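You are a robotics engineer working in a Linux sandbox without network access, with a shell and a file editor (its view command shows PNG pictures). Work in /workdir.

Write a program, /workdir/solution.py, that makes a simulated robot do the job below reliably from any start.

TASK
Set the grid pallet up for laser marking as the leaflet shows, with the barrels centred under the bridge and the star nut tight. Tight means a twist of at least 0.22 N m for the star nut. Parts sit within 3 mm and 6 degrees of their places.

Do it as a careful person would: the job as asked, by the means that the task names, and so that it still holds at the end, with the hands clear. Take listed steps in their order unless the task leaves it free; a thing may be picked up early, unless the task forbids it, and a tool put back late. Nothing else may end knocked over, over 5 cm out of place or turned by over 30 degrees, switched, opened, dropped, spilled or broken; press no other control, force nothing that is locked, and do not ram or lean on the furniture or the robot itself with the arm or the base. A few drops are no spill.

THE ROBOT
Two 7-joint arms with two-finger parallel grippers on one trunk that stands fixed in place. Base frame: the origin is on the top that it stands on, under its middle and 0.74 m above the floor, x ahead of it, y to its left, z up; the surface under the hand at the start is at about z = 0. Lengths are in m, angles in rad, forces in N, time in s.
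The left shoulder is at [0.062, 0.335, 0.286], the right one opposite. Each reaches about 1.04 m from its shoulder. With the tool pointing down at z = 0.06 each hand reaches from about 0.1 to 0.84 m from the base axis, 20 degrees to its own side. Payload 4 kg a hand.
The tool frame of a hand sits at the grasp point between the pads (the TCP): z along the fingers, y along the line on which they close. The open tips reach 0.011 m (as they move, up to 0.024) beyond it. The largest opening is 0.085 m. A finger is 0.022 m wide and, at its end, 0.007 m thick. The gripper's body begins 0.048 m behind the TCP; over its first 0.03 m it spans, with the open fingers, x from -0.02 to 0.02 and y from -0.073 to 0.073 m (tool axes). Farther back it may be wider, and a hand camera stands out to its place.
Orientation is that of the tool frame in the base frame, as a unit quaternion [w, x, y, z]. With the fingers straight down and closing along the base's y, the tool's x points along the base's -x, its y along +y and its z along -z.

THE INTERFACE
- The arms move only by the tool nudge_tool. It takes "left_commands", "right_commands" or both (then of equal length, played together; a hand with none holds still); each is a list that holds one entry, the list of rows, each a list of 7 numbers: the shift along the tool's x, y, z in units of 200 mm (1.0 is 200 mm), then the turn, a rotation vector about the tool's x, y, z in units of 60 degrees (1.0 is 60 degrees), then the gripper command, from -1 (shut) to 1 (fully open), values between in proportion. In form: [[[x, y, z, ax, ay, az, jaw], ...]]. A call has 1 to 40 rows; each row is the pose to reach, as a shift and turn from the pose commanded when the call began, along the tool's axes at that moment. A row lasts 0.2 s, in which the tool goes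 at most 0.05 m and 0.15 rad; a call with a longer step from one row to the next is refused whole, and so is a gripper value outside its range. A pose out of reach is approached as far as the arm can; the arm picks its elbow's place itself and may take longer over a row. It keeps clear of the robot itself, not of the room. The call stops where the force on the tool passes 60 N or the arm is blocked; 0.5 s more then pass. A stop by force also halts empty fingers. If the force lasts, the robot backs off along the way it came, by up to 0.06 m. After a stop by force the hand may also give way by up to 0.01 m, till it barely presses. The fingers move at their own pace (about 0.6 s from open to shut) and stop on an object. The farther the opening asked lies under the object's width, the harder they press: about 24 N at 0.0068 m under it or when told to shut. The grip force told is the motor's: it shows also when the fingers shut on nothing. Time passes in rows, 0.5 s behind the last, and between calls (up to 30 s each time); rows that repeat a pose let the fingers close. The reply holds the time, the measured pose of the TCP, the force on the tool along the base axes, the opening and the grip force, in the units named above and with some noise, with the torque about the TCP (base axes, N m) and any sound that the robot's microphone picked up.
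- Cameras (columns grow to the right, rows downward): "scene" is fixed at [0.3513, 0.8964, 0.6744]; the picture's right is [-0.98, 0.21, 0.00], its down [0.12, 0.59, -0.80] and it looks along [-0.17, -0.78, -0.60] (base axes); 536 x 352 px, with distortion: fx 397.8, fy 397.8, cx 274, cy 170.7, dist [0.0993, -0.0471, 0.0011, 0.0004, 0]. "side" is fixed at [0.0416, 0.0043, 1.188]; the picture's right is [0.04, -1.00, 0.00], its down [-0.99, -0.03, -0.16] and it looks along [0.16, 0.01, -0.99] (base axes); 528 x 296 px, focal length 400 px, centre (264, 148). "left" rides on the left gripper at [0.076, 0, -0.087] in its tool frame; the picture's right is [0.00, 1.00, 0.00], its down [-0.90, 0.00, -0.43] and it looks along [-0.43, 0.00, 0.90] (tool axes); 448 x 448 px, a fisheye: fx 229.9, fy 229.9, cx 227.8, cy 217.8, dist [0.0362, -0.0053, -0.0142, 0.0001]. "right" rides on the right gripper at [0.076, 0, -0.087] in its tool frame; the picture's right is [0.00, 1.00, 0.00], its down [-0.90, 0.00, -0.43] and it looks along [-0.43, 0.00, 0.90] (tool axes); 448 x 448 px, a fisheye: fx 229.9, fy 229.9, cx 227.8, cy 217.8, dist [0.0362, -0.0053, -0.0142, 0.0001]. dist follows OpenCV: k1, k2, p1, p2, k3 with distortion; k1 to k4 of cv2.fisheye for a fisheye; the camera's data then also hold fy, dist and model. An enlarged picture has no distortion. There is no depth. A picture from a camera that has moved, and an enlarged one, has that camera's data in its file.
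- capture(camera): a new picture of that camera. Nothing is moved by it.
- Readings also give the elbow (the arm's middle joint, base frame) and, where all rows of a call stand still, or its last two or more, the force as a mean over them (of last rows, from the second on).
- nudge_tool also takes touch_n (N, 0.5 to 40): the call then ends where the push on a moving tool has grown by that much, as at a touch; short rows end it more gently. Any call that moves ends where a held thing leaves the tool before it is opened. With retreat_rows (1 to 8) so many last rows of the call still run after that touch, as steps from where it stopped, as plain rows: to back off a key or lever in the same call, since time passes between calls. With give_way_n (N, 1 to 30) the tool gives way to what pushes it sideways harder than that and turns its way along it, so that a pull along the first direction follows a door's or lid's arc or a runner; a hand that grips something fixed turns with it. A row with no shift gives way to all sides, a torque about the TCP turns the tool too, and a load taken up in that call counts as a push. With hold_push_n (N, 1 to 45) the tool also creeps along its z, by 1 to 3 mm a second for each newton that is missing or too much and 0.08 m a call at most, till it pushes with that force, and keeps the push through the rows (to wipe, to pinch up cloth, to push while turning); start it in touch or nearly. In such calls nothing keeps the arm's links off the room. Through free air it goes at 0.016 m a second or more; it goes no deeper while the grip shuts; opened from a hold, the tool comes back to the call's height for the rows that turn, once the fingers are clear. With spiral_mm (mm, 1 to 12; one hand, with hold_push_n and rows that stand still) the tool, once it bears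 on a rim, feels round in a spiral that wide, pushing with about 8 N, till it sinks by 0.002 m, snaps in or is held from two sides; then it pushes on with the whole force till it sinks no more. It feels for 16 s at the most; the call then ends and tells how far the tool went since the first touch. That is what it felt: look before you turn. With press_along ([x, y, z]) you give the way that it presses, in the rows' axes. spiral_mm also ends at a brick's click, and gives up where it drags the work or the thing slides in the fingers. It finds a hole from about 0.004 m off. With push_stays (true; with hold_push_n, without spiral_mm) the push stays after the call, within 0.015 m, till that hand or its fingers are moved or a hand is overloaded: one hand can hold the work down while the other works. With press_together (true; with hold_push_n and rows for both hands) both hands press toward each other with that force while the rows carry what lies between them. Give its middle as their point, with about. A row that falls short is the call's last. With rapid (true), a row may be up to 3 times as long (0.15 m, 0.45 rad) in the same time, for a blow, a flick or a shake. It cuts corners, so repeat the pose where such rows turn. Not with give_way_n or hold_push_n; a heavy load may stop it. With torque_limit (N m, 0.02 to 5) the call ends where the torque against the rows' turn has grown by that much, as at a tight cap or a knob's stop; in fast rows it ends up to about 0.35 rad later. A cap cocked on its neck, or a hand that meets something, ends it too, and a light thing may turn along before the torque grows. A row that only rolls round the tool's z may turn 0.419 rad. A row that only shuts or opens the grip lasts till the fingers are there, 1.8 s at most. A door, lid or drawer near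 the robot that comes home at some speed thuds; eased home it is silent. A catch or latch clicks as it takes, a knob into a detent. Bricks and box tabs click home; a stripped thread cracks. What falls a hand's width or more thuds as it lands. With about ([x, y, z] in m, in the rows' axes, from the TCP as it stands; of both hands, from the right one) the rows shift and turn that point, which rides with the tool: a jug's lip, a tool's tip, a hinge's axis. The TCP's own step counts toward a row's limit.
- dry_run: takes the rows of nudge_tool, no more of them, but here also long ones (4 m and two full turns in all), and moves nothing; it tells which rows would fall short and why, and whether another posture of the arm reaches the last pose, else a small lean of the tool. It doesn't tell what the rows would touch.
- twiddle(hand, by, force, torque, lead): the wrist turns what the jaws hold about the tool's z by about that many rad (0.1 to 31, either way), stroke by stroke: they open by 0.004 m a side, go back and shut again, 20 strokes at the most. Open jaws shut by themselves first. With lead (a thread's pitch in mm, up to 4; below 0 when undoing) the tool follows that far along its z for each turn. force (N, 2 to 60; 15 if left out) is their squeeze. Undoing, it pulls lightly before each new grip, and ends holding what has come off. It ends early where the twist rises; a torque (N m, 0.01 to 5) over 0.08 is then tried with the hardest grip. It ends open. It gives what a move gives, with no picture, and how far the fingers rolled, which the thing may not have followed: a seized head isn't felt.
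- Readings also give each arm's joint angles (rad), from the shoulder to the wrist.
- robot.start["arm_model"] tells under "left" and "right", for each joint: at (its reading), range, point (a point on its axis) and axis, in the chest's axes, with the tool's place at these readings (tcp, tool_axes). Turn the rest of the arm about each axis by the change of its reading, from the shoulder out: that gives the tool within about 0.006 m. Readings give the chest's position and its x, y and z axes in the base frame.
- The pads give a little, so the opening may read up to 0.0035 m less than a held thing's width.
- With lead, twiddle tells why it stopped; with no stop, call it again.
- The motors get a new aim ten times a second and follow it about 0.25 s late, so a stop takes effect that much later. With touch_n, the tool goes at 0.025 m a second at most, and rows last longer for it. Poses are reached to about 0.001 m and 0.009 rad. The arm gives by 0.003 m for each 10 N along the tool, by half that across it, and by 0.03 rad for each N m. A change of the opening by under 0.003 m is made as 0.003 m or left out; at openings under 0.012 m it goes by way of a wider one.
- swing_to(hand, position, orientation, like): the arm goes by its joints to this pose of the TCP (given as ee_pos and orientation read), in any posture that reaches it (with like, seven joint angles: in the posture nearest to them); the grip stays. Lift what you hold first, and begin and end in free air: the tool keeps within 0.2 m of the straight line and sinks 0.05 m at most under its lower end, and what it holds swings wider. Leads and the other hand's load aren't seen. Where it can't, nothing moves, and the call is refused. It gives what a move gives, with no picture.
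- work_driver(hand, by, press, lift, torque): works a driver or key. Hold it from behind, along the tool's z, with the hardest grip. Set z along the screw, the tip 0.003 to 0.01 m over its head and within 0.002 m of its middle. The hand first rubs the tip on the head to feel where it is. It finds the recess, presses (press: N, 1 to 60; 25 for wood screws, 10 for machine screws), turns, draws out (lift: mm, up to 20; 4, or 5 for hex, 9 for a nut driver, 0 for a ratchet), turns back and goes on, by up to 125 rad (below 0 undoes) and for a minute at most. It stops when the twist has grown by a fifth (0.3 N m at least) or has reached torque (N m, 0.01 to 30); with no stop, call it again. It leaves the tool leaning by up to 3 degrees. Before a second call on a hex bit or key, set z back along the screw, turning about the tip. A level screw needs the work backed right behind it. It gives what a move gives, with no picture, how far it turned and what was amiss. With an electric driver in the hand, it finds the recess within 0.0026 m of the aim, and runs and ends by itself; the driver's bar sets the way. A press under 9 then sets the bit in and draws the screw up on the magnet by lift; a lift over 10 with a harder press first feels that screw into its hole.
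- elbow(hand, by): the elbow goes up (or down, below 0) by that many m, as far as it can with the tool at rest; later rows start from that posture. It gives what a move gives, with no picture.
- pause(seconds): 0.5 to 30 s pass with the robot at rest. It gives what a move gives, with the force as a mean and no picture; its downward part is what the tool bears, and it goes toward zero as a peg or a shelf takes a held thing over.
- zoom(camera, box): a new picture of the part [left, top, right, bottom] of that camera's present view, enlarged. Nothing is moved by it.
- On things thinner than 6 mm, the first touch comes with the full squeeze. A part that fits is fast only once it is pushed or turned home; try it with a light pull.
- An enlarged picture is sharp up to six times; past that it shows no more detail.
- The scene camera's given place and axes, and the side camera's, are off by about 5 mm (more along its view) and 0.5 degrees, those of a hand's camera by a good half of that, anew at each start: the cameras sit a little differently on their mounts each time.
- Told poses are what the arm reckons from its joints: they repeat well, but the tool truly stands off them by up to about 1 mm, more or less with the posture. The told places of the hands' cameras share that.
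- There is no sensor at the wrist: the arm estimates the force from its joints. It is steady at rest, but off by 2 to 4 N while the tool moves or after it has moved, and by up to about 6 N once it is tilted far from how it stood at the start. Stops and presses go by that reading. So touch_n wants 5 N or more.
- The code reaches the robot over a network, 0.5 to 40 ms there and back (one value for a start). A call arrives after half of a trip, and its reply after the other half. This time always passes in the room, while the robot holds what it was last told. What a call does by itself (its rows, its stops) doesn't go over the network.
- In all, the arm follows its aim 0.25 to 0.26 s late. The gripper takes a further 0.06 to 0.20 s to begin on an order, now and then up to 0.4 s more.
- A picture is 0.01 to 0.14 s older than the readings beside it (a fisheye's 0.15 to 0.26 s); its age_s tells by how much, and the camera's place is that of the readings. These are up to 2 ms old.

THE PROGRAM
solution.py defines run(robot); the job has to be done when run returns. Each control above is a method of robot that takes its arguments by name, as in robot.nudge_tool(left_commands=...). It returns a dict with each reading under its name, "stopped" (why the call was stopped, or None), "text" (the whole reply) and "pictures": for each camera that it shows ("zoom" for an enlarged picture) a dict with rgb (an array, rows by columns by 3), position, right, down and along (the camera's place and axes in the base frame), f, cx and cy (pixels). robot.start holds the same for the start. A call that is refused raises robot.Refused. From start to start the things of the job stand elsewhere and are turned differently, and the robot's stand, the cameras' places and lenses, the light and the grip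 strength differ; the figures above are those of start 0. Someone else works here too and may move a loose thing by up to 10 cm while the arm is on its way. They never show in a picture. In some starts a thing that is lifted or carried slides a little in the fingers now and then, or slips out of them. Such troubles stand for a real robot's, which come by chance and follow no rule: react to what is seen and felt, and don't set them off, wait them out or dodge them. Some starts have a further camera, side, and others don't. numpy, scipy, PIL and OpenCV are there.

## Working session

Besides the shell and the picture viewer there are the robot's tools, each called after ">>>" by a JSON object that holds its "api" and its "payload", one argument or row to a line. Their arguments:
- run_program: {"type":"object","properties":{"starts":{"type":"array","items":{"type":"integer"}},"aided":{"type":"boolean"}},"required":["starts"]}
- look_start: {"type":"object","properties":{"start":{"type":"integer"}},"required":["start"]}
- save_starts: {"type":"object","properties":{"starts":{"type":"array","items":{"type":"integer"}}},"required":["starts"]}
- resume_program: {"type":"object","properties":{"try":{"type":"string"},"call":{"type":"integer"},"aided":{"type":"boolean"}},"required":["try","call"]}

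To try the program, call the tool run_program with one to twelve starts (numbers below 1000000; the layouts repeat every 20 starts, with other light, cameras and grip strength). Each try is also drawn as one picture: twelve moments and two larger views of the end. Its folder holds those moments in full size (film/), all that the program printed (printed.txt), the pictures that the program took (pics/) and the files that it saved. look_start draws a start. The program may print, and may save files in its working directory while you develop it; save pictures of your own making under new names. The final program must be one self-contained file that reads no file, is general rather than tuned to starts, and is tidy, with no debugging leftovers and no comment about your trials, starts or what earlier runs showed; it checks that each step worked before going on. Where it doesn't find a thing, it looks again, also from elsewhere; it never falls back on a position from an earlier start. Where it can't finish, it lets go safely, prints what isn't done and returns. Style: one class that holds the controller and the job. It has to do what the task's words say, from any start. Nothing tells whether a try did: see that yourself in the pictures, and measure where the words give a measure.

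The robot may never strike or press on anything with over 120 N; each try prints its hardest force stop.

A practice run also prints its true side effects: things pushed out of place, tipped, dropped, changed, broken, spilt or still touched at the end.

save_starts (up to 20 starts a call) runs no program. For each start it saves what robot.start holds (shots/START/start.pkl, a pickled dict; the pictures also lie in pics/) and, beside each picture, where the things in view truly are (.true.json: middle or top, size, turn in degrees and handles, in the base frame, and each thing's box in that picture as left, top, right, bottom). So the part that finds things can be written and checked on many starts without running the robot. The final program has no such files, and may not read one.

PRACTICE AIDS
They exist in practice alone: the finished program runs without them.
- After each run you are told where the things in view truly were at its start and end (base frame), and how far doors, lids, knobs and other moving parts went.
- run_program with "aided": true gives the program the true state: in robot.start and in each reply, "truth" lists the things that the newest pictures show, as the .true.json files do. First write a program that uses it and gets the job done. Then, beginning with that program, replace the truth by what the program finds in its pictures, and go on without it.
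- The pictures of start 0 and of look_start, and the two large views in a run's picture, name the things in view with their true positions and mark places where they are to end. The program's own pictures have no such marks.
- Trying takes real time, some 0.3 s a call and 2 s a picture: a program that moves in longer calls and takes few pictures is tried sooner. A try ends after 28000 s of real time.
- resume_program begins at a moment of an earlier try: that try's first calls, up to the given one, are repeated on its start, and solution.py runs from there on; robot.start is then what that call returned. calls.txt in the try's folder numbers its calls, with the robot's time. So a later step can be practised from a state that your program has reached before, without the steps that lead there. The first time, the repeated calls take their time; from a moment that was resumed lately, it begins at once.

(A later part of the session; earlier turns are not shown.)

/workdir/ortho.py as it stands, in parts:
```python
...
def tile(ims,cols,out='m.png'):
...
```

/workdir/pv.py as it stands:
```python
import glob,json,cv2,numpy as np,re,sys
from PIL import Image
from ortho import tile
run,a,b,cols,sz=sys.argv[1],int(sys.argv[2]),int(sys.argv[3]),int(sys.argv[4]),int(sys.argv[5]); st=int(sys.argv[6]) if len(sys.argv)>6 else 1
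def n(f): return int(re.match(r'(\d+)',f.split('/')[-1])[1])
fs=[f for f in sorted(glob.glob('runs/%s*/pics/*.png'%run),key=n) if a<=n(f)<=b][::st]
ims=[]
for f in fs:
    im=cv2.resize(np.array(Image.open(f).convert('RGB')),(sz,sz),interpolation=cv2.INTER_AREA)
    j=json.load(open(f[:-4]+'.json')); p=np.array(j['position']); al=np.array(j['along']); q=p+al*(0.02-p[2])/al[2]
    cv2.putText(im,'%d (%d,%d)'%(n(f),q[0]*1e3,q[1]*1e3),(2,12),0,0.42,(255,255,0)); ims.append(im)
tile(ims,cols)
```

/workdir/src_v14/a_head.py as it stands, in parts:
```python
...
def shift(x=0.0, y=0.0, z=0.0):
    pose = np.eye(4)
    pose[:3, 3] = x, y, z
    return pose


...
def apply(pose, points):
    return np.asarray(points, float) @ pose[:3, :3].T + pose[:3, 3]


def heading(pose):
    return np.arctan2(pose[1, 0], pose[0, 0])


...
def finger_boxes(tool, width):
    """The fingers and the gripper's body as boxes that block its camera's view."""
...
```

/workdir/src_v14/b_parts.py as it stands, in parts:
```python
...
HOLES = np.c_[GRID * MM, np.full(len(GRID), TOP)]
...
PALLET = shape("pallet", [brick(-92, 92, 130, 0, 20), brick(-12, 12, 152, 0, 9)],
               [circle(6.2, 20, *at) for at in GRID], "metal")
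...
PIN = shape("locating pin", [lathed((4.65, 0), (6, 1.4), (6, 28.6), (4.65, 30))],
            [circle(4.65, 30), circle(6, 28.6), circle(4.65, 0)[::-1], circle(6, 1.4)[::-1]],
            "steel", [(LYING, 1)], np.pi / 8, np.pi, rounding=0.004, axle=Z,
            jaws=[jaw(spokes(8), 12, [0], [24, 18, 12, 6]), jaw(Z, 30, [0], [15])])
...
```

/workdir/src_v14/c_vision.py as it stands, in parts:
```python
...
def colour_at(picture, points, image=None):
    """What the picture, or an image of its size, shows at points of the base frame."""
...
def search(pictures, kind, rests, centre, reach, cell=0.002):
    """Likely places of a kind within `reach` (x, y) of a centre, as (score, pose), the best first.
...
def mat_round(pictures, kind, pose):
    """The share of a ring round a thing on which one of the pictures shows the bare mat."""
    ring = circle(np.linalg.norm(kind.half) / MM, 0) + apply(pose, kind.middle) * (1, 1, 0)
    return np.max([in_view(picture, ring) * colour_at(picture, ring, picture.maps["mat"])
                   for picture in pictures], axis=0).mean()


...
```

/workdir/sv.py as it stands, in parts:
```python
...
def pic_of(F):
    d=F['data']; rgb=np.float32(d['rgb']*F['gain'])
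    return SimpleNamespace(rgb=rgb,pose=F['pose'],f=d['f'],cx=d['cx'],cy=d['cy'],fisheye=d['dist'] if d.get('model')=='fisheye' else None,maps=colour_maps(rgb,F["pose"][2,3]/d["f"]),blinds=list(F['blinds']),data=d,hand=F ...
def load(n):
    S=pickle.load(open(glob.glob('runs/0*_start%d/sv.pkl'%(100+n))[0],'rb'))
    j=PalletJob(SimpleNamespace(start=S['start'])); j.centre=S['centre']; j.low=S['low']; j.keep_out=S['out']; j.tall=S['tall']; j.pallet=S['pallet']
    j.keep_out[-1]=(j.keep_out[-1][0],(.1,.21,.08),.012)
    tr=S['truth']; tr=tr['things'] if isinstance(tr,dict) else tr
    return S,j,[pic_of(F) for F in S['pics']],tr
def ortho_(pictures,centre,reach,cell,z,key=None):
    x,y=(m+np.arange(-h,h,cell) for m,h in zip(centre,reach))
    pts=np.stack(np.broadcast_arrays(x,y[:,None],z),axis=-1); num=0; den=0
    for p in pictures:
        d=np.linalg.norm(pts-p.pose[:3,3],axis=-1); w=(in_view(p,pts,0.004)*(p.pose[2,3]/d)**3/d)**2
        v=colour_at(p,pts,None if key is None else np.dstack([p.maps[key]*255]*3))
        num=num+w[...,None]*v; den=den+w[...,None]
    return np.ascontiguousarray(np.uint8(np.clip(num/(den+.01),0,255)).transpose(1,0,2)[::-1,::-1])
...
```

```bash
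cd /workdir && cat dbg.py; cat sk9.py; ls runs/052_start311/pics | sed -n 1,8p; grep -n "capture" runs/052_start311/calls.txt | awk '{print $1,$2}' | tr '\n' ';'; cat runs/052_start311/pics/$(ls runs/052_start311/pics | grep json | sed -n 30p)
```

```text
# ===== dev only
import pickle as _pk, time as _tm, sys as _sys
np.set_printoptions(precision=1,suppress=True,linewidth=200)
_J=[None]; _FITS=[]; _TRUTH={}; _SEEK=[]; _Q=[0]
_F=open('log.txt','w')
def _log(*a): print('%6.1f'%_J[0].readings['clock'],*a,file=_F,flush=True)
def _yaw(P): return np.degrees(heading(P))
def _desc(k,P): return '%s yaw %.1f tilt %.1f'%(apply(P,k.middle)*1e3,_yaw(P),np.degrees(np.arccos(np.clip(P[2,2],-1,1))))
def _true(k,P,tr):
    tr=[t for t in tr or [] if t['name']==k.name]
    if not tr: return ''
    t=min(tr,key=lambda t:np.linalg.norm(apply(P,k.middle)-t['centre']))
    return '| true %s yaw %s tilt %s'%(np.array(t['centre'])*1e3,t['yaw'],t['tilt'])
def _pk1(p): return dict(data=p.data,pose=p.pose,gain=_J[0].gain[p.hand],blinds=p.blinds,hand=p.hand)
_fit0=fit
def fit(pictures,kind,guess,frame,span,trust):
    P,sh=_fit0(pictures,kind,guess,frame,span,trust)
    if _Q[0]: return P,sh
    st=step_between(frame,P@np.linalg.inv(guess)@frame)*1e3
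    _log('   fit#%d'%len(_FITS),kind.name[-6:],'x%d'%len(pictures) if len(pictures)>1 else '','share %.2f'%sh,'step',st,'' if kind is PALLET else _desc(kind,P)+_true(kind,P,_TRUTH.get('t')))
    _FITS.append(dict(_pk1(pictures[0]),all=[_pk1(p) for p in pictures],kind=kind.name,guess=guess,frame=frame,span=span,trust=trust,P=P,share=sh,truth=_TRUTH.get('t'),clock=_J[0].readings['clock']))
    return P,sh
_loc0=locate
def locate(pictures,kind,centre,solid):
    _Q[0]=1; P,sh=_loc0(pictures,kind,centre,solid); _Q[0]=0
    _log('   locate#%d'%len(_FITS),kind.name[-6:],'at',centre*1e3,'share %.2f'%sh,_desc(kind,P)+_true(kind,P,_TRUTH.get('t')))
    _FITS.append(dict(_pk1(pictures[0]),all=[_pk1(p) for p in pictures],kind=kind.name,centre=centre,solid=solid,P=P,share=sh,truth=_TRUTH.get('t'),clock=_J[0].readings['clock']))
    return P,sh
class _R:
    def __init__(s,r): s.r=r; s.start=r.start; s.Refused=r.Refused
    def __getattr__(s,n):
        def f(**kw):
            try: r=getattr(s.r,n)(**kw)
            except s.r.Refused as x: _log('REFUSED',n,str(x)[:200]); raise
            if n=='swing_to' and r['stopped']: _log('SWINGSTOP',r['stopped'][:200])
            if r.get('truth') and n in('zoom','capture'): _TRUTH['t']=r['truth']['things'] if isinstance(r['truth'],dict) else r['truth']
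            o={k:v for k,v in kw.items() if 'commands' not in k and k not in('position','orientation','like')}
            if n=='twiddle' or 'spiral_mm' in kw: h=kw.get('hand') or ('left' if 'left_commands' in kw else 'right'); _log('  ',n,np.array(r[h+'_ee_pos'])*1e3,'F',r[h+'_wrist_force'],'w %.1f'%(r[h+'_width']*1e3),(r['stopped'] or '')[:75],[(k[-14:],v) for k,v in r.items() if 'since' in k or 'rolled' in k or 'sound' in k])
            elif n=='nudge_tool' and (r['stopped'] or 'touch_n' in kw or 'sound' in r['text'].lower()):
                h='left' if 'left_commands' in kw else 'right'
                _log('   nudge',o,'->',(r['stopped'] or '').replace('stopped in ','').replace('the force on the tool changed by as much as was asked','TOUCH').split(';')[0],np.array(r[h+'_ee_pos'])*1e3,'F',r[h+'_wrist_force'],'w %.1f'%(r[h+'_width']*1e3),[l for l in r['text'].split('\n') if 'sound' in l.lower()] or '')
            return r
        return f
def _wrap(name,after,before=None):
    f0=getattr(PalletJob,name)
    def f(s,*a,**k):
        if before: before(s,a)
        t=_tm.process_time(); r=f0(s,*a,**k); after(s,a,k,r,_tm.process_time()-t); return r
    setattr(PalletJob,name,f)
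def _parts(s): return ' '.join('%s%s%s'%(x.kind.name.split()[-1][:2],np.int32(middle_of(x)*1e3),'' if not x.turns and x.flat else 'T%d%s'%(x.turns,'' if x.flat else 't')) for x in s.things if not x.placed)
_wrap('next_move',lambda s,a,k,r,t:_log('  NOPLAN',a[0].kind.name) if r is None else _log('  plan',a[0].kind.name,'FINAL' if r.step else 'DETOUR %s'%(r.goal[:2,3]*1e3),'cost %.1f'%r.cost,r.hand,'lean %.2f>%.2f'%(lean_of(r.pick),lean_of(r.goal@r.grip)),'w %d open %d'%(r.width*1e3,r.opening*1e3),'grip',r.grip[:3,3]*1e3,'q7 %.1f'%s.posture(r.hand,r.pick)[5],'%.1f'%s.posture(r.hand,r.goal@r.grip)[5],'cpu %.1f'%t))
_wrap('find_bench',lambda s,a,k,r,t:_log('parts',_parts(s)))
def _sk(s,a): _SEEK.append(dict(kind=a[0].name,pics=[_pk1(p) for p in a[1]],centre=a[2],reach=a[3],truth=_TRUTH.get('t'),boxes=s.on_bench(),out=s.keep_out+s.tall,pallet=s.pallet,clock=s.readings['clock'])); _log('SEEK#%d'%(len(_SEEK)-1),a[0].name,'truth',[(np.int32(np.array(t['centre'])*1e3).tolist(),t['yaw'],t['tilt']) for t in _TRUTH.get('t') or [] if t['name']==a[0].name])
_wrap('seek',lambda s,a,k,r,t:_log('   sought',_parts(s)[:60]),_sk)
_wrap('travel',lambda s,a,k,r,t:(r and np.linalg.norm(s.elbow(a[0],a[1])-s.readings[a[0]+'_elbow'])<0.2) or _log('  TRAVEL',a[0],r,step_between(s.tool(a[0]),a[1])*1e3,'elbow z %.2f off %.2f'%(s.readings[a[0]+'_elbow'][2],np.linalg.norm(s.elbow(a[0],a[1])-s.readings[a[0]+'_elbow']))))
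_wrap('travel',lambda s,a,k,r,t:_log('   Q',a[0],s.readings[a[0]+'_joint angles'][:3],'model %.2f %.2f'%tuple(s.posture(a[0],s.tool(a[0]))[:2]*(-SIDE[a[0]],1))))
_wrap('swing',lambda s,a,k,r,t:_log('UNWIND',a[0],r,s.readings[a[0]+'_joint angles'][:3]),lambda s,a:_log('   before',s.readings[a[0]+'_joint angles'][:3]))
_wrap('settle',lambda s,a,k,r,t:_log('   settle',step_between(s.tool(a[0]),a[1])*1e3))
_wrap('lower',lambda s,a,k,r,t:_log('   lower left %.1f'%(r*1e3)))
_wrap('set_jaws',lambda s,a,k,r,t:_log('   jaws %.1f -> %.1f'%(a[1]*1e3,s.readings[a[0]+'_width']*1e3),'N',s.readings[a[0]+'_finger_force']))
_wrap('work_on',lambda s,a,k,r,t:a[0].thing and _log('PUT',a[0].kind.name,'tries',a[0].tries))
_wrap('recover',lambda s,a,k,r,t:0,lambda s,a:_log('SLIP',s.held.kind.name,'tool',s.tool(a[0])[:3,3]*1e3))
_wrap('lose',lambda s,a,k,r,t:0,lambda s,a:_log('LOST',a[0].kind.name,'at',middle_of(a[0])*1e3))
_wrap('lay_aside',lambda s,a,k,r,t:0,lambda s,a:_log('ASIDE',s.held.kind.name))
_wrap('review',lambda s,a,k,r,t:0,lambda s,a:_log('REVIEW'))
_wrap('tighten',lambda s,a,k,r,t:0,lambda s,a:_log('   seat z %.1f'%((s.held.pose[2,3]+(s.tool(a[0])-s.tool(a[0])@np.linalg.inv(s.held.grip))[2,3])*1e3)))
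_wrap('push_out',lambda s,a,k,r,t:_log('DRAG',a[0].kind.name,r,'to',middle_of(a[0])*1e3,'cpu %.1f'%t))
def _dump(): _pk.dump(_FITS,open('fits.pkl','wb')); _pk.dump(_SEEK,open('seek.pkl','wb'))
def run(robot):
    j=PalletJob(_R(robot)); _J[0]=j
    try: j.run()
    except Exception:
        import traceback; traceback.print_exc(file=_sys.stdout)
    _dump()
exec(open('sv.py').read().split("if __name__")[0])
S=pickle.load(open(glob.glob('runs/029_start231/seek.pkl')[0],'rb')); ims=[]
for i,extra in ((3,0),(3,1),(0,1),(1,1)):
    s=S[i]; k=PIN; P=[pic_of(p) for p in s['pics']]; cell=max(s['reach'])/300
    L=s['out'][2][0]@shift(-0.105)
    if extra:
        for p in P: p.blinds.append((L@shift(0.19)@turn("y",-0.173)@shift(z=0.133),(0,0.21,0.133),0.003))
    a=ortho_(P,s['centre'],s['reach'],cell,0.02); b=ortho_(P,s['centre'],s['reach'],cell,0.02,k.colour); ims+=[a,b]
tile(ims,2)
000_left.json
000_left.png
000_right.json
000_right.png
000_scene.json
000_scene.png
000_side.json
000_side.png
5:5 17.3;8:8 20.9;11:11 24.5;14:14 30.7;17:17 32.9;20:20 36.5;23:23 40.0;26:26 46.2;76:76 152.7;79:79 157.9;82:82 163.1;244:244 510.3;247:247 515.5;250:250 520.7;284:284 595.1;287:287 600.3;290:290 605.4;341:341 766.5;344:344 770.0;347:347 773.6;350:350 779.8;353:353 784.2;356:356 787.8;359:359 791.4;362:362 797.6;420:420 968.9;423:423 972.4;426:426 976.0;429:429 983.6;432:432 989.4;435:435 993.0;438:438 996.6;441:441 1004.2;500:500 1184.6;503:503 1188.2;506:506 1191.8;509:509 1197.9;512:512 1202.5;515:515 1206.2;518:518 1209.9;521:521 1216.2;570:570 1355.3;573:573 1359.0;576:576 1362.6;579:579 1368.9;582:582 1373.3;585:585 1376.9;588:588 1380.5;591:591 1386.7;642:642 1547.8;645:645 1551.4;648:648 1555.0;651:651 1562.6;654:654 1568.4;657:657 1572.0;660:660 1575.5;663:663 1583.2;712:712 1734.0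;715:715 1737.6;718:718 1741.2;721:721 1747.4;724:724 1751.8;727:727 1755.4;730:730 1759.0;733:733 1765.1;{"position": [0.3811, -0.347, 0.2683], "right": [-0.998, 0.0636, 0.0058], "down": [0.06, 0.9006, 0.4306], "along": [0.0221, 0.4301, -0.9025], "f": 1315.8, "cx": 240.5, "cy": 98.0, "age_s": 0.154}
```

```bash
cd /workdir && sed -n 225,300p runs/052_start311/calls.txt | cut -c1-150; python3 - <<'E'
import glob,re
fs=sorted(glob.glob('/workdir/runs/052_start311/pics/*.png'),key=lambda f:int(re.match(r'(\d+)',f.split('/')[-1])[1]))
print([f.split('/')[-1][:-4] for f in fs if 'zoom' not in f][:40])
E
cat sv.py | head -40
```

```text
225 472.5 s pause
226 472.5 s zoom
227 478.7 s nudge_tool
228 479.7 s pause
229 479.8 s zoom
230 483.6 s nudge_tool
231 484.3 s nudge_tool
232 485.0 s nudge_tool
233 485.7 s nudge_tool
234 487.6 s nudge_tool
235 488.9 s nudge_tool
236 489.9 s pause
237 489.9 s zoom
238 491.4 s nudge_tool
239 494.5 s nudge_tool
240 496.0 s nudge_tool
241 502.6 s nudge_tool
242 509.3 s nudge_tool
243 510.3 s pause
244 510.3 s capture
245 514.5 s nudge_tool
246 515.5 s pause
247 515.5 s capture
248 519.7 s nudge_tool
249 520.7 s pause
250 520.7 s capture
251 523.5 s nudge_tool
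252 524.5 s pause
253 524.5 s zoom
254 529.1 s nudge_tool
255 530.1 s pause
256 530.1 s zoom
257 534.7 s nudge_tool
258 535.7 s pause
259 535.7 s zoom
260 550.5 s nudge_tool
261 551.5 s pause
262 551.5 s zoom
263 556.1 s nudge_tool
264 557.1 s pause
265 557.1 s zoom
266 561.7 s nudge_tool
267 562.7 s pause
268 562.7 s zoom
269 578.1 s nudge_tool
270 579.1 s pause
271 579.1 s zoom
272 582.1 s nudge_tool
273 582.8 s nudge_tool
274 583.5 s nudge_tool
275 585.6 s nudge_tool
276 586.9 s nudge_tool
277 587.9 s pause
278 587.9 s zoom
279 589.5 s nudge_tool
280 591.0 s nudge_tool
281 592.3 s nudge_tool
282 594.1 s nudge_tool
283 595.1 s pause
284 595.1 s capture
285 599.2 s nudge_tool
286 600.2 s pause
287 600.3 s capture
288 604.4 s nudge_tool
289 605.4 s pause
290 605.4 s capture
291 608.0 s nudge_tool
292 609.0 s pause
293 609.0 s zoom
294 613.6 s nudge_tool
295 614.6 s pause
296 614.7 s zoom
297 619.2 s nudge_tool
298 620.2 s pause
299 620.3 s zoom
300 633.2 s nudge_tool
['000_scene', '000_left', '000_right', '000_side', '007_left', '011_left', '014_left', '018_left', '021_right', '025_right', '028_right', '032_right', '097_right', '100_right', '104_right', '282_right', '285_right', '288_right', '325_right', '328_right', '331_right', '386_left', '389_left', '392_left', '396_left', '399_right', '402_right', '405_right', '408_right', '469_left', '472_left', '475_left', '478_left', '482_right', '485_right', '488_right', '491_right', '553_left', '556_left', '559_left']
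import pickle,glob,time,sys
exec(''.join(open('src/%s.py'%n).read() for n in('a_head','b_parts','c_vision','d_job')))
from ortho import tile
np.set_printoptions(precision=2,suppress=True,linewidth=170)
def pic_of(F):
    d=F['data']; rgb=np.float32(d['rgb']*F['gain'])
    return SimpleNamespace(rgb=rgb,pose=F['pose'],f=d['f'],cx=d['cx'],cy=d['cy'],fisheye=d['dist'] if d.get('model')=='fisheye' else None,maps=colour_maps(rgb,F["pose"][2,3]/d["f"]),blinds=list(F['blinds']),data=d,hand=F['hand'])
def load(n):
    S=pickle.load(open(glob.glob('runs/0*_start%d/sv.pkl'%(100+n))[0],'rb'))
    j=PalletJob(SimpleNamespace(start=S['start'])); j.centre=S['centre']; j.low=S['low']; j.keep_out=S['out']; j.tall=S['tall']; j.pallet=S['pallet']
    j.keep_out[-1]=(j.keep_out[-1][0],(.1,.21,.08),.012)
    tr=S['truth']; tr=tr['things'] if isinstance(tr,dict) else tr
    return S,j,[pic_of(F) for F in S['pics']],tr
def ortho_(pictures,centre,reach,cell,z,key=None):
    x,y=(m+np.arange(-h,h,cell) for m,h in zip(centre,reach))
    pts=np.stack(np.broadcast_arrays(x,y[:,None],z),axis=-1); num=0; den=0
    for p in pictures:
        d=np.linalg.norm(pts-p.pose[:3,3],axis=-1); w=(in_view(p,pts,0.004)*(p.pose[2,3]/d)**3/d)**2
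        v=colour_at(p,pts,None if key is None else np.dstack([p.maps[key]*255]*3))
        num=num+w[...,None]*v; den=den+w[...,None]
    return np.ascontiguousarray(np.uint8(np.clip(num/(den+.01),0,255)).transpose(1,0,2)[::-1,::-1])
if __name__=='__main__':
  for n in map(int,sys.argv[1:]) if sys.argv[1:] else range(20):
    S,j,pics,tr=load(n); out=''
    for kind,count in KIT:
        T=np.array([t['centre'] for t in tr if t['name']==kind.name]); good=[]; bad=[]
        for sc,pose in search(pics,kind,[shift(z=kind.stand)@kind.rests[0]],j.centre,BENCH):
            if not j.vacant(kind,pose): continue
            if kind is PIN: sc+=0.4*(mat_round(pics,kind,pose)-1)
            d=np.hypot(*(T-pose[:3,3])[:,:2].T).min()
            if d<0.012: good.append((sc,d)); j.things.append(loose_part(kind,pose))
            else: bad.append((sc,pose))
        good.sort(reverse=True); bad.sort(key=lambda b:-b[0]); flag='!' if len(good)<count or bad and bad[0][0]>good[count-1][0]-0.1 else ' '
        out+=' |%s%s %s'%(flag,kind.name.split()[-1][:3],','.join('%d'%(100*s) for s,_ in good)+'/'+('%d'%(100*bad[0][0]) if bad else '-')+('%s'%np.int32(bad[0][1][:2,3]*1e3) if bad and flag=='!' else '')+(' e%d'%(1e3*max(d for _,d in good)) if good and max(d for _,d in good)>.005 else ''))
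    print(n,out[out.rindex('|'):],flush=True)
```

```bash
cd /workdir && python3 pv.py 052_start311 316 336 4 380; ls runs/052_start311/pics | grep -E "^3(1|2|3)" | grep png | tr '\n' ' '; cat ortho.py | head -30
```

```text
311_zoom.png 319_zoom.png 325_right.png 328_right.png 331_right.png 334_zoom.png 338_zoom.png from cal import *
def ortho(p,o,u,v,ur,vr,s,tick=10,gain=1):
    us=np.arange(ur[0],ur[1],1/s); vs=np.arange(vr[1],vr[0],-1/s)
    P=np.array(o)+us[None,:,None]*np.array(u)*1e-3+vs[:,None,None]*np.array(v)*1e-3
    uv=project(p,P).astype(np.float32)
    im=cv2.remap(p['rgb'],uv[...,0],uv[...,1],cv2.INTER_CUBIC)
    if gain!=1: im=(255*(im/255.)**gain).astype(np.uint8)
    ov=im.copy()
    for a in range(int(np.ceil(ur[0]/tick))*tick,int(ur[1]),tick):
        x=int(round((a-ur[0])*s)); cv2.line(ov,(x,0),(x,len(vs)),(255,255,0),1); cv2.putText(im,str(a),(x+1,9),0,0.33,(255,0,255))
    for a in range(int(np.ceil(vr[0]/tick))*tick,int(vr[1]),tick):
        y=int(round((vr[1]-a)*s)); cv2.line(ov,(0,y),(len(us),y),(255,255,0),1); cv2.putText(im,str(a),(0,y-1),0,0.33,(255,0,255))
    return cv2.addWeighted(im,0.75,ov,0.25,0)
def tile(ims,cols,out='m.png'):
    rows=[ims[i:i+cols] for i in range(0,len(ims),cols)]
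    W=max(sum(i.shape[1] for i in r) for r in rows); H=sum(max(i.shape[0] for i in r) for r in rows)
    M=np.zeros((H,W,3),np.uint8); y=0
    for r in rows:
        x=0
        for i in r: M[y:y+i.shape[0],x:x+i.shape[1]]=i; x+=i.shape[1]
        y+=max(i.shape[0] for i in r)
    Image.fromarray(M).save(out)
def L(n,r='004_start0',cal=True):
    p=pickle.load(open(f'runs/{r}/{n}.pkl','rb'))
    return fix(p,np.array([9e-4,4.26e-3,-2.8e-3,2e-4,-6.8e-3,1.2e-3])) if cal else p
```

View /workdir/m.png

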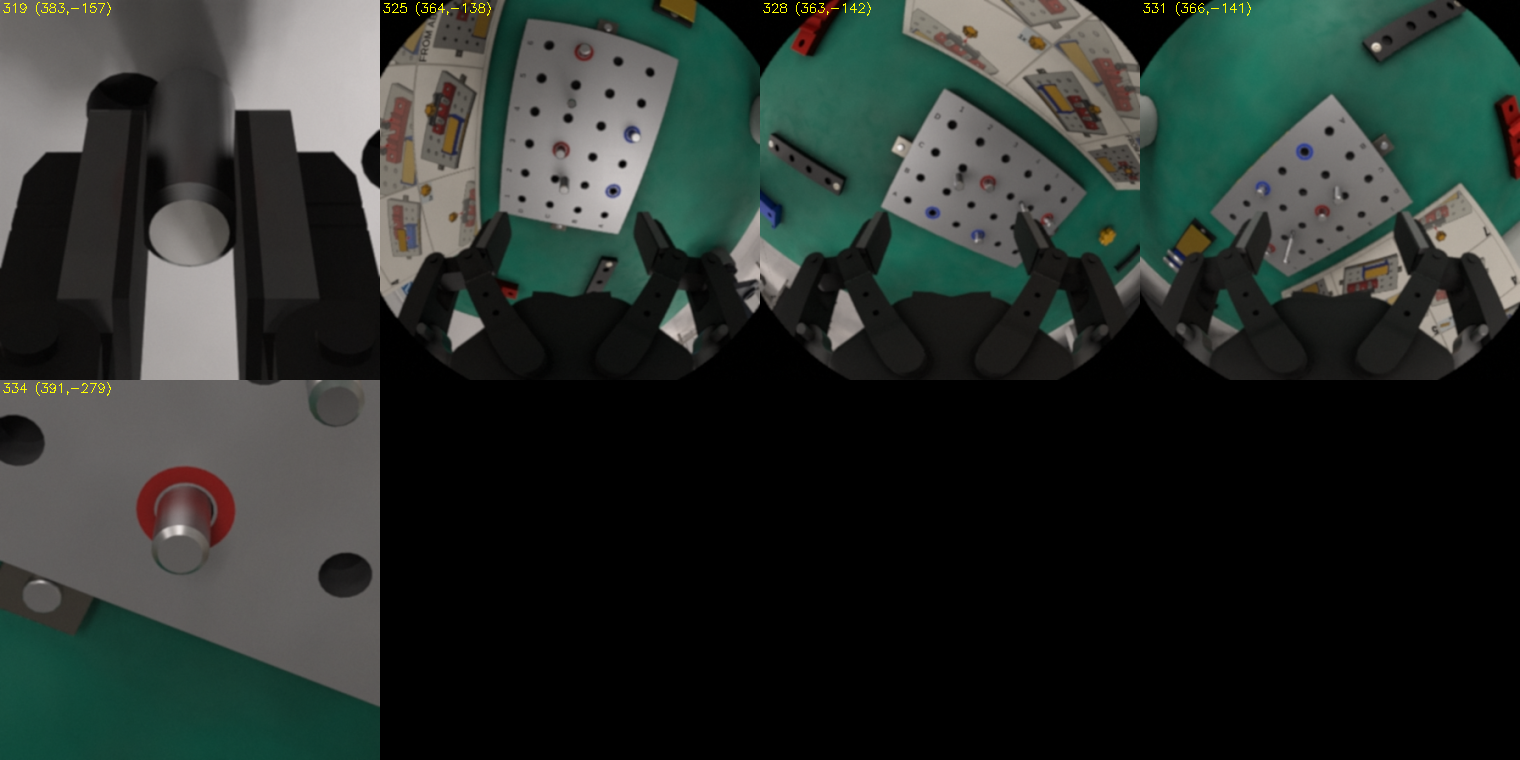

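```bash
cd /workdir && cat > sk10.py <<'E'
exec(open('sv.py').read().split("if __name__")[0])
import json
from PIL import Image
def load_pic(f):
    j=json.load(open(f[:-4]+'.json')); rgb=np.array(Image.open(f).convert('RGB'))
    pose=np.eye(4); pose[:3,:3]=np.c_[j['right'],j['down'],j['along']]; pose[:3,3]=j['position']
    C=np.eye(4); a=np.arctan2(.43,.9); C[:3,:3]=np.c_[(0,1,0),(-np.cos(a),0,-np.sin(a)),(-np.sin(a),0,np.cos(a))]; C[:3,3]=(.076,0,-.087)
    tool=pose@np.linalg.inv(C)
    return j,rgb,pose,tool
R='runs/052_start311/pics/'
print(open(R+'325_right.json').read())
def mk(n,gain=np.ones(3)):
    j,rgb,pose,tool=load_pic(R+n+'.png'); j['rgb']=rgb
    if 'dist' not in j and 'zoom' not in n:
        j0=json.load(open(R+'000_'+n.split('_')[1]+'.json')); j['dist']=j0['dist']; j['model']='fisheye'
    return pic_of(dict(data=j,gain=gain,pose=pose,blinds=finger_boxes(tool,.085),hand='right')),tool
if __name__=='__main__':
    P=[mk(n)[0] for n in('325_right','328_right','331_right')]
    pal=search(P,PALLET,PALLET.rests,(0.37,-0.2),(0.2,0.2),0.003)[0][1]; print('pallet',pal[:3,3],heading(pal))
    face=np.median([colour_at(p,apply(pal,HOLES+(.015,.015,0))) for p in P],axis=(0,1)); g=face.mean()/face; print(g)
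    P=[mk(n,g)[0] for n in('325_right','328_right','331_right')]
    print('tool at grip',mk('319_zoom')[1][:3,3], [mk(n)[1][:3,3] for n in('325_right','328_right','331_right')])
    k=PIN
    rests=[shift(z=h)@r for r in k.rests for h in {0,k.stand,.02,.04} if apply(r,k.middle)[2]<.025]
    for sc,pose in search(P,k,rests,(.375,-.15),(.18,.18))[:60]:
        m=apply(pose,k.middle); loc=apply(np.linalg.inv(pal),m)
        print('%.2f'%sc,'%.2f'%(.15*mat_round(P,k,pose)**4),np.int32(m*1e3),'up' if pose[2,2]>.9 else 'ly','ONP' if abs(loc[0])<.092 and abs(loc[1])<.13 else '')
    tile([ortho_(P,(.375,-.2),(.15,.2),.0006,z,key) for z,key in((.02,None),(.049,None),(.049,'steel'))],3)
E
python3 sk10.py
```

```text
{"position": [0.3898, -0.2448, 0.2471], "right": [-0.9738, -0.2274, 0.0015], "down": [-0.2044, 0.8785, 0.4319], "along": [-0.0995, 0.4203, -0.9019], "f": 229.9, "cx": 227.8, "cy": 217.8, "fy": 229.9, "dist": [0.0362, -0.0053, -0.0142, 0.0001], "model": "fisheye", "age_s": 0.181}
pallet [ 0.37 -0.2   0.  ] 0.026623666555845634
[0.98 1.01 1.02]
tool at grip [ 0.38 -0.14  0.06] [array([ 0.37, -0.17,  0.16]), array([ 0.39, -0.12,  0.16]), array([ 0.34, -0.12,  0.16])]
0.84 0.00 [ 389 -289   55] up ONP
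0.83 0.00 [ 389 -295   35] up ONP
0.81 0.02 [267   8   6] ly 
0.81 0.00 [549   8  55] up 
0.81 0.00 [ 389 -299   15] up ONP
0.78 0.01 [ 507 -315    6] ly 
0.77 0.00 [ 543 -105   55] up 
0.77 0.00 [ 311 -217   15] up ONP
0.76 0.00 [ 389 -237   15] up ONP
0.75 0.00 [549  14  35] up 
0.74 0.02 [ 497 -317   26] ly 
0.73 0.02 [ 497 -323   15] up 
0.72 0.00 [549  10   6] ly 
0.71 0.04 [369 -59   6] ly 
0.71 0.09 [ 479 -323   55] up 
0.71 0.00 [ 389 -237   35] up ONP
0.70 0.00 [ 549 -323   55] up 
0.70 0.00 [ 389 -179   15] up ONP
0.70 0.00 [ 373 -323   35] up ONP
0.69 0.04 [267   0  26] ly 
0.68 0.12 [ 487 -323   35] up 
0.68 0.13 [ 487 -315   46] ly 
0.67 0.00 [ 389 -303    6] ly ONP
0.65 0.11 [271 -13  55] up 
0.65 0.01 [499 -93  46] ly 
0.65 0.00 [529  12  35] up 
0.65 0.00 [ 549 -287   55] up 
0.65 0.02 [ 499 -293   26] ly 
0.65 0.00 [ 551 -109   35] up 
0.64 0.01 [499 -99  35] up 
0.64 0.05 [273   0  15] up 
0.64 0.00 [527   6  55] up 
0.64 0.00 [ 507 -101    6] ly 
0.64 0.00 [ 375 -313   55] up ONP
0.63 0.00 [539  14  46] ly 
0.63 0.02 [493 -97  55] up 
0.63 0.01 [503 -97  26] ly 
0.63 0.00 [ 541 -171   46] ly 
0.63 0.01 [275  24  15] up 
0.63 0.00 [ 325 -223   55] up ONP
0.62 0.00 [ 549 -325   35] up 
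0.62 0.06 [269  -7  35] up 
0.62 0.00 [505  -3  46] ly 
0.62 0.01 [ 503 -139    6] ly 
0.61 0.01 [ 503 -103   15] up 
0.61 0.00 [ 389 -239   55] up ONP
0.61 0.00 [ 523 -141   46] ly 
0.61 0.05 [267  -5  46] ly 
0.61 0.00 [ 389 -297   26] ly ONP
0.60 0.00 [ 547 -167   15] up 
0.60 0.01 [ 503 -159    6] ly 
0.59 0.06 [ 477 -303   55] up 
0.58 0.09 [ 479 -279   55] up 
0.58 0.01 [275  22  35] up 
0.58 0.01 [531  18  15] up 
0.58 0.01 [509   4  26] ly 
0.58 0.07 [ 489 -291   46] ly 
0.58 0.00 [ 377 -141   35] up ONP
0.57 0.00 [525  10  46] ly 
0.57 0.00 [ 539 -187   55] up 
```

View /workdir/m.png

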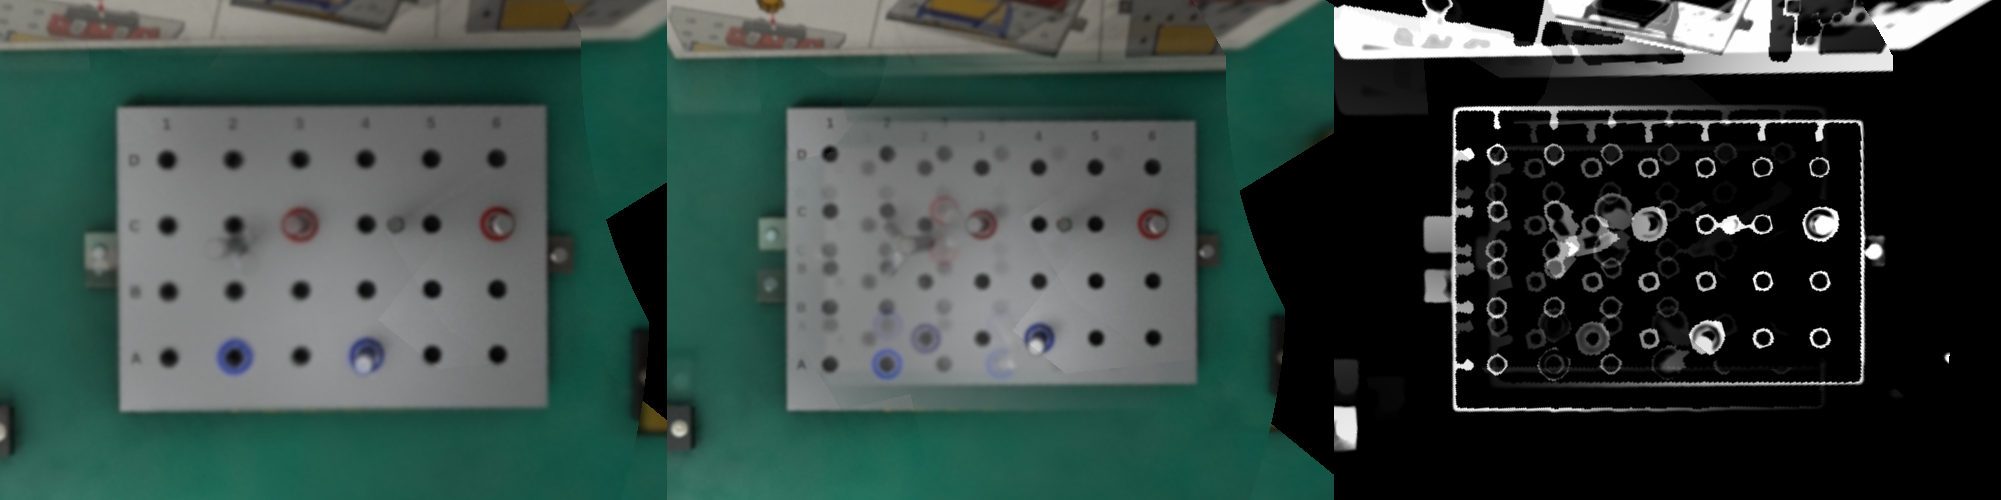

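```bash
cd /workdir && sed -n 486,655p solution.py; ls -la runs/*/seek.pkl | awk '$5>1000' | wc -l; nproc; free -g | head -2
```

```text
def outline(picture, kind, pose):
    """Points on the edges of a thing that the picture shows, and their outward pixel normals."""
    def normals_of(pixels):
        along = np.roll(pixels, -1, axis=0) - pixels
        length = np.linalg.norm(along, axis=1) + 1e-9
        return np.c_[along[:, 1], -along[:, 0]] / length[:, None], length

    hulls = []
    for solid in [] if kind is PALLET else kind.solids:
        pixels = project(picture, apply(pose, solid))
        hulls.append(solid[cv2.convexHull(np.float32(pixels), returnPoints=False).ravel()])
    points, normals = [np.zeros((0, 3))], [np.zeros((0, 2))]
    for index, loop in enumerate(hulls + kind.rims):
        pixels = project(picture, apply(pose, loop))
        if index >= len(hulls) and cv2.contourArea(np.float32(pixels), oriented=True) > 0:
            continue
        normal, length = normals_of(pixels)
        ends = np.r_[0, np.cumsum(length)]
        count = int(np.clip(ends[-1] / 5, 12, 200))
        place = np.interp((np.arange(count) + 0.5) / count * ends[-1], ends, np.arange(len(ends)))
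        edge = place.astype(int)
        point = loop[edge] + (np.roll(loop, -1, axis=0) - loop)[edge] * (place - edge)[:, None]
        beside = project(picture, apply(pose, point)) + 1.5 * normal[edge]
        keep = in_view(picture, apply(pose, point))
        for other in hulls if index < len(hulls) else []:
            if other is not loop:
                corners = project(picture, apply(pose, other))
                keep &= np.einsum("pci,ci->pc", beside[:, None] - corners,
                                  normals_of(corners)[0]).max(axis=1) > 0
        points.append(point[keep])
        normals.append(normal[edge][keep])
    return np.vstack(points), np.vstack(normals)


def edge_finder(picture, kind, pose, blur):
    """A function that tells how strong the kind's edge is at pixels, across given normals."""
    tall = abs(pose[2, 0]) * kind.half[0] > 0.05 or kind is VEE and abs(pose[2, 1]) > 0.7
    coloured = kind.coloured and not tall       # tall faces look black or mirror the mat
    if coloured:
        image = 2.5 * picture.maps[kind.colour][..., None]
    elif kind is PALLET:
        image = 2 * picture.rgb / (cv2.GaussianBlur(picture.rgb, (0, 0), 25) + 15)
    else:
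        image = np.log(picture.rgb + 15)
        image = image + 1.5 * (image - image.mean(axis=2, keepdims=True))
    slopes = [blur / 1.2 * ndimage.gaussian_filter(image, (blur, blur, 0), order=order)
              for order in ((0, 1, 0), (1, 0, 0))]

    def strength(pixels, normals):
        maps = np.float32(pixels)
        across = sum(cv2.remap(slope, maps[..., 0], maps[..., 1], cv2.INTER_LINEAR)
                     .reshape(*pixels.shape[:2], -1) * normals[..., axis, None]
                     for axis, slope in enumerate(slopes))
        return np.maximum(-across[..., 0], 0) if coloured else np.linalg.norm(across, axis=-1)

    return strength


def fit(pictures, kind, guess, frame, span, trust):
    """Pose of a thing from its edges, and the share of them that was found.

    The search covers `span` around the guess and `trust` is how far the thing may be expected to
    stand off it, both as shifts and turns in the axes of `frame`.
    """
    to_frame, trust = np.linalg.inv(frame) @ guess, np.array(trust, float)
    finders = [edge_finder(picture, kind, guess, 1.2) for picture in pictures]

    def edges(step):
        """For each picture that shows enough of the outline: its index, the points and their normals."""
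        pose = frame @ twist(step) @ to_frame
        seen = [(index, *outline(picture, kind, pose)) for index, picture in enumerate(pictures)]
        return [edge for edge in seen if len(edge[1]) >= 12]

    def pixels_at(steps, index, points):
        poses = frame @ twist(steps) @ to_frame
        return project(pictures[index],
                       points @ np.swapaxes(poses[:, :3, :3], 1, 2) + poses[:, None, :3, 3])

    def pull(step, index, points, normals):
        """How many pixels each point moves across its edge for a change of the step."""
        pixels = pixels_at(step + np.vstack([np.zeros(6), 1e-4 * np.eye(6)]), index, points)
        return pixels[0], np.einsum("kpi,pi->pk", pixels[1:] - pixels[0], normals) / 1e-4

    def settle(step):
        for window in (max(stride, 6), max(0.6 * stride, 5), 4, 3, 2.5, 2.5):
            offsets, profiles, slopes = np.arange(-window, window + 0.01, 0.25), [], []
            for index, points, normals in edges(step):
                pixels, slope = pull(step, index, points, normals)
                profiles.append(finders[index](pixels[:, None] + offsets[:, None] * normals[:, None],
                                               normals[:, None]))
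                slopes.append(slope)
            if not profiles:
                return 0.0, step
            profile, slope = np.vstack(profiles), np.vstack(slopes)
            peak = (profile * np.exp(-0.5 * (offsets / (1.5 * window)) ** 2)).argmax(axis=1)
            height, miss = profile[np.arange(len(peak)), peak], offsets[peak]
            weight = height ** 2 / (height ** 2 + 0.1 ** 2) * (np.abs(miss) < window)
            change = np.zeros(6)
            for _ in range(4):
                heed = weight / (1 + ((miss - slope @ change) / (0.35 * window)) ** 2) / 4
                change = np.linalg.solve(slope.T * heed @ slope + np.diag(1 / trust ** 2),
                                         slope.T * heed @ miss - step / trust ** 2)
            step = step + change
        return np.mean(weight * np.exp(-0.5 * ((miss - slope @ change) / 1.5) ** 2)), step

    few = [(index, points[::thin], normals[::thin]) for index, points, normals in edges(np.zeros(6))
           for thin in [len(points) * len(pictures) // 120 + 1]]
    if not few:
        return guess, 0.0
    pace = np.percentile(np.abs(np.vstack([pull(np.zeros(6), *edge)[1] for edge in few])), 85, axis=0)
    for stride in np.arange(3.5, 20):       # pixels from one tried pose to the next
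        counts = np.round(np.array(span) * pace / stride).astype(int)
        if np.prod(2 * counts + 1) < 12000:
            break
    steps = np.array(list(itertools.product(
        *[np.linspace(-s, s, 2 * n + 1) if n else [0.0] for s, n in zip(span, counts)])))
    seen = np.hstack([edge_finder(pictures[index], kind, guess, stride / 2.5)(
        pixels_at(steps, index, points), normals[None]) for index, points, normals in few])
    scores = (seen / (seen + 0.1)).mean(axis=1)
    results = []
    while len(results) < 4 and scores.max() > 0:
        step = steps[scores.argmax()]
        results.append(settle(step))
        scores[(np.abs(steps - step) * pace).max(axis=1) < 2.5 * stride] = 0
    share, step = max(results, key=lambda result: result[0], default=(0.0, np.zeros(6)))
    pose = frame @ twist(step) @ to_frame
    if len(pictures) > 1:       # views disagree by up to a millimetre, so each is judged by itself
        body = apply(pose, skin(kind, 100)[0] + kind.middle)
        span, trust = (0.0015, 0.0015, 0, 0, 0, 0), (0.001, 0.001, 0.0005, 0.01, 0.01, 0.01)
        share = np.mean([fit([picture], kind, pose, frame, span, trust)[1]
                         * min(in_view(picture, body).mean() / 0.6, 1.0) for picture in pictures])
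    return pose, share


def refit(pictures, kind, pose, span, rise=0.0):
    """Pose of a part that lies within `span` of this pose, and the share of its edges that was found.

    Several views also tell its tilt and its height, which may be off by as much as `rise`.
    """
    radius = np.linalg.norm(pose[:2, :3] * kind.half, axis=0).max()
    yaw = 0 if on_end(kind, pose) else min(0.008 / radius, 0.3)
    height, tilt = (max(rise, 0.002), 0.02) if len(pictures) > 1 else (0.0002, 0.002)
    return fit(pictures, kind, pose, shift(*apply(pose, kind.middle)), (span, span, rise, 0, 0, yaw),
               (0.02, 0.02, height, tilt, tilt, yaw + 0.001))


def lengthwise(pictures, kind, pose, share):
    """This fit, or a clearly better one farther along the part, whose long sides match in either."""
    frame = shift(*apply(pose, kind.middle)) @ turn("z", heading(pose))
    span = 1.2 * kind.half[0] * np.hypot(*pose[:2, 0]), 0.002, 0, 0, 0, 0
    other = fit(pictures, kind, pose, frame, span, (0.05, 0.002, 0.0002, 0.002, 0.002, 0.02))
    return other if other[1] > share + 0.1 else (pose, share)

# ----------------------------------------------------------------------------------------- job

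CRUISE = 0.16                   # height of the TCP on its way over the bench
OPEN = 0.085
STEEP_LEANS = [0.6, -0.6, 0.79, -0.79, 0.97, -0.97]         # of the hand, for a quarter turn of a part
LEANS = [0.0, 0.12, -0.12, 0.25, -0.25, 0.4, -0.4, 0.7, -0.7, 0.87, -0.87, *STEEP_LEANS]
LOOKOUTS = [(0.0, 0.36), (-0.6, 0.42), (-1.15, 0.3), (1.1, 0.3)]            # outward bearing and radius
LOOK_YAWS = (0.0, 1.2, -1.2)    # how the cameras are turned there in the first and in further rounds
GRID_VIEWS = [(-1.9, 0.22), (-1.2, 0.115), (1.9, 0.115), (1.2, 0.22),       # yaw and height
              (0.6, 0.16), (-0.6, 0.16), (-1.6, 0.16), (1.6, 0.16)]
SHIFTS = [(0, 0), (0, 0.002), (0, 0.006), (0.007, 0.001), (-0.007, 0.001)]  # of a grip: aside and up
KNUCKLES = [(x, 0, -0.045, 0.016) for x in (-0.006, 0.006)]                 # balls between the fingers
AWKWARD, HOPELESS = 8.0, 30.0   # the cost of a move that may well fail, and of one not worth trying
FAINT, SURE = 0.36, 0.45        # shares of a sought part's edges that make a find
WIDELY = 0.016                  # how far from its place a part is sought that may have been moved
BENCH = (0.33, 0.55)            # how far from its middle things may lie
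TWIST = 0.33                    # N m on the star nut, half as much again as the job asks
135
2
               total        used        free      shared  buff/cache   available
Mem:               3           0           3           0           0           3
```

```bash
cd /workdir && cat sk7.py | head -40; cat sk8.py | head -30; ls -la runs/*/seek.pkl | awk '$5>1000{print $9,int($5/1e6)}' | sed 's/runs.//;s/.seek.pkl//' | tr '\n' ';'
```

```text
exec(open('sv.py').read().split("if __name__")[0])
KS={k.name:k for k,_ in KIT}; SV={}
def cands(s,lay):
    kind=KS[s['kind']]; P=[pic_of(p) for p in s['pics']]
    if lay not in SV: SV.clear(); SV[lay]=[pic_of(F) for F in pickle.load(open(glob.glob('runs/0*_start%d/sv.pkl'%(100+lay))[0],'rb'))['pics']]
    j=PalletJob.__new__(PalletJob); j.low=s['boxes']; j.things=[]; j.held=None; j.tall=[]; j.keep_out=list(s['out'])
    j.keep_out+=[(shift(z=.003)@b[0],b[1],b[2]) for b in s['boxes'] if abs(b[1][0]-.085)<1e-4]
    rests=[shift(z=h)@r for r in kind.rests for h in {0,kind.stand,.02,.04}]
    old=np.array([(sc,*apply(p,kind.middle)) for sc,p in search(SV[lay],kind,rests,s['centre'],s['reach'])]+[(0,9,9,9)])
    out=[]
    for sc,p in search(P,kind,rests,s['centre'],s['reach']):
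        if j.vacant(kind,p):
            m=apply(p,kind.middle); d=np.hypot(*(old[:,1:3]-m[:2]).T)
            out.append((sc,mat_round(P,kind,shift(*m)),(old[:,0]*(d<.01)).max(),(old[:,0]*(d<.008+max(kind.half)/2)).max(),*m))
    return np.array(out)
D=[]
for run,T,idx in (('026_start205',(.207,.379),(0,4,5)),('026_start207',(.137,.354),(0,1,2))):
    S=pickle.load(open('runs/%s/seek.pkl'%run,'rb'))
    for i in idx: D.append((run,i,S[i]['kind'],np.array(T),cands(S[i],int(run[-3:])%20)))
for f in sorted(glob.glob('runs/02[147]*/seek.pkl')):
    n=0
    for i,s in enumerate(pickle.load(open(f,'rb'))):
        T=[np.array(t['centre']) for t in s['truth'] or [] if t['name']==s['kind']]
        T=[t for t in T if not any(np.linalg.norm(b[0][:3,3]-t)<.007 for b in s['boxes'])]
        if len(T)==1 and s['kind'] in('locating pin','sensor barrel','clamp bridge') and n<8 and 'out' in s:
            n+=1; D.append((f[5:17],i,s['kind'],T[0],cands(s,int(f[14:17])%20)))
pickle.dump(D,open('cands.pkl','wb'))
import pickle,numpy as np,itertools
D=pickle.load(open('cands.pkl','rb')); H={'locating pin':.015,'sensor barrel':.035,'clamp bridge':.047}
def rank(C,T,k,w):
    if not len(C): return 99
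    key=C[:,0]+w[0]*C[:,1]**w[1]-w[2]*C[:,1+w[3]]; pl=[]
    for p in C[np.argsort(-key)][:,4:6]:
        if all(np.hypot(*(p-q))>.02 for q in pl):
            if np.hypot(*(p-T[:2]))<.02+H[k]*.3: return len(pl)
            pl.append(p)
    return 99
res=[]
for w in itertools.product((0,.15,.3,.45),(1,2,4),(0,.3,.5,.7,1),(1,2)):
    r=[rank(C,T,k,w) for _,_,k,T,C in D]; res.append((np.mean(np.minimum(r,25)),w,r))
base=res[0]; res.sort(key=lambda x:x[0])
print(''.join(k.split()[-1][:2].rjust(3) for _,_,k,_,_ in D))
for m,w,r in [base]+res[:8]: print(''.join('%3d'%x for x in r),'%.2f'%m,w)
018_start47 1;018_start49 5;018_start50 1;021_start120 7;021_start129 49;021_start131 82;021_start132 10;024_start122 12;024_start123 15;024_start124 12;024_start126 7;026_start202 1;026_start205 74;026_start207 64;027_start205 71;027_start207 14;027_start210 9;027_start213 19;028_start205 21;028_start210 9;028_start213 19;028_start215 10;029_start227 5;029_start230 3;029_start231 13;029_start235 1;029_start236 1;029_start239 5;032_start207 7;032_start227 9;032_start231 5;033_start227 3;033_start241 3;033_start242 1;033_start244 1;033_start249 1;034_start140 5;034_start141 7;034_start143 7;034_start145 14;034_start147 5;034_start148 36;034_start150 27;034_start153 37;034_start155 9;034_start156 9;034_start158 23;034_start159 12;035_start141 16;035_start142 9;035_start144 12;035_start146 16;035_start148 30;035_start150 23;036_start145 9;036_start148 17;036_start149 5;036_start150 39;036_start151 46;036_start152 27;036_start154 7;036_start157 5;037_start252 1;037_start257 1;037_start258 11;037_start261 1;037_start262 1;038_start263 5;038_start264 1;038_start265 1;038_start266 8;038_start268 1;038_start269 1;038_start270 1;038_start272 1;038_start274 1;039_start278 1;039_start279 1;039_start280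 3;039_start281 3;039_start284 3;039_start292 1;040_start160 3;040_start161 7;040_start162 5;040_start163 9;040_start164 1;040_start165 3;041_start166 9;041_start167 1;041_start168 9;041_start169 9;041_start170 27;041_start171 10;041_start172 5;041_start173 14;042_start174 5;042_start175 5;043_start176 18;043_start177 36;043_start178 38;043_start179 36;044_start177 47;044_start178 42;044_start179 32;045_start177 9;045_start178 3;045_start179 9;046_start170 12;046_start180 13;046_start181 7;046_start182 7;046_start183 10;046_start184 12;046_start185 25;046_start186 19;046_start187 3;046_start188 10;047_start189 12;047_start190 21;047_start191 36;047_start192 12;048_start189 1;048_start191 10;048_start193 23;048_start194 28;048_start195 12;048_start196 10;050_start191 5;050_start193 15;050_start194 7;050_start197 5;051_start189 7;051_start191 28;051_start198 10;
```

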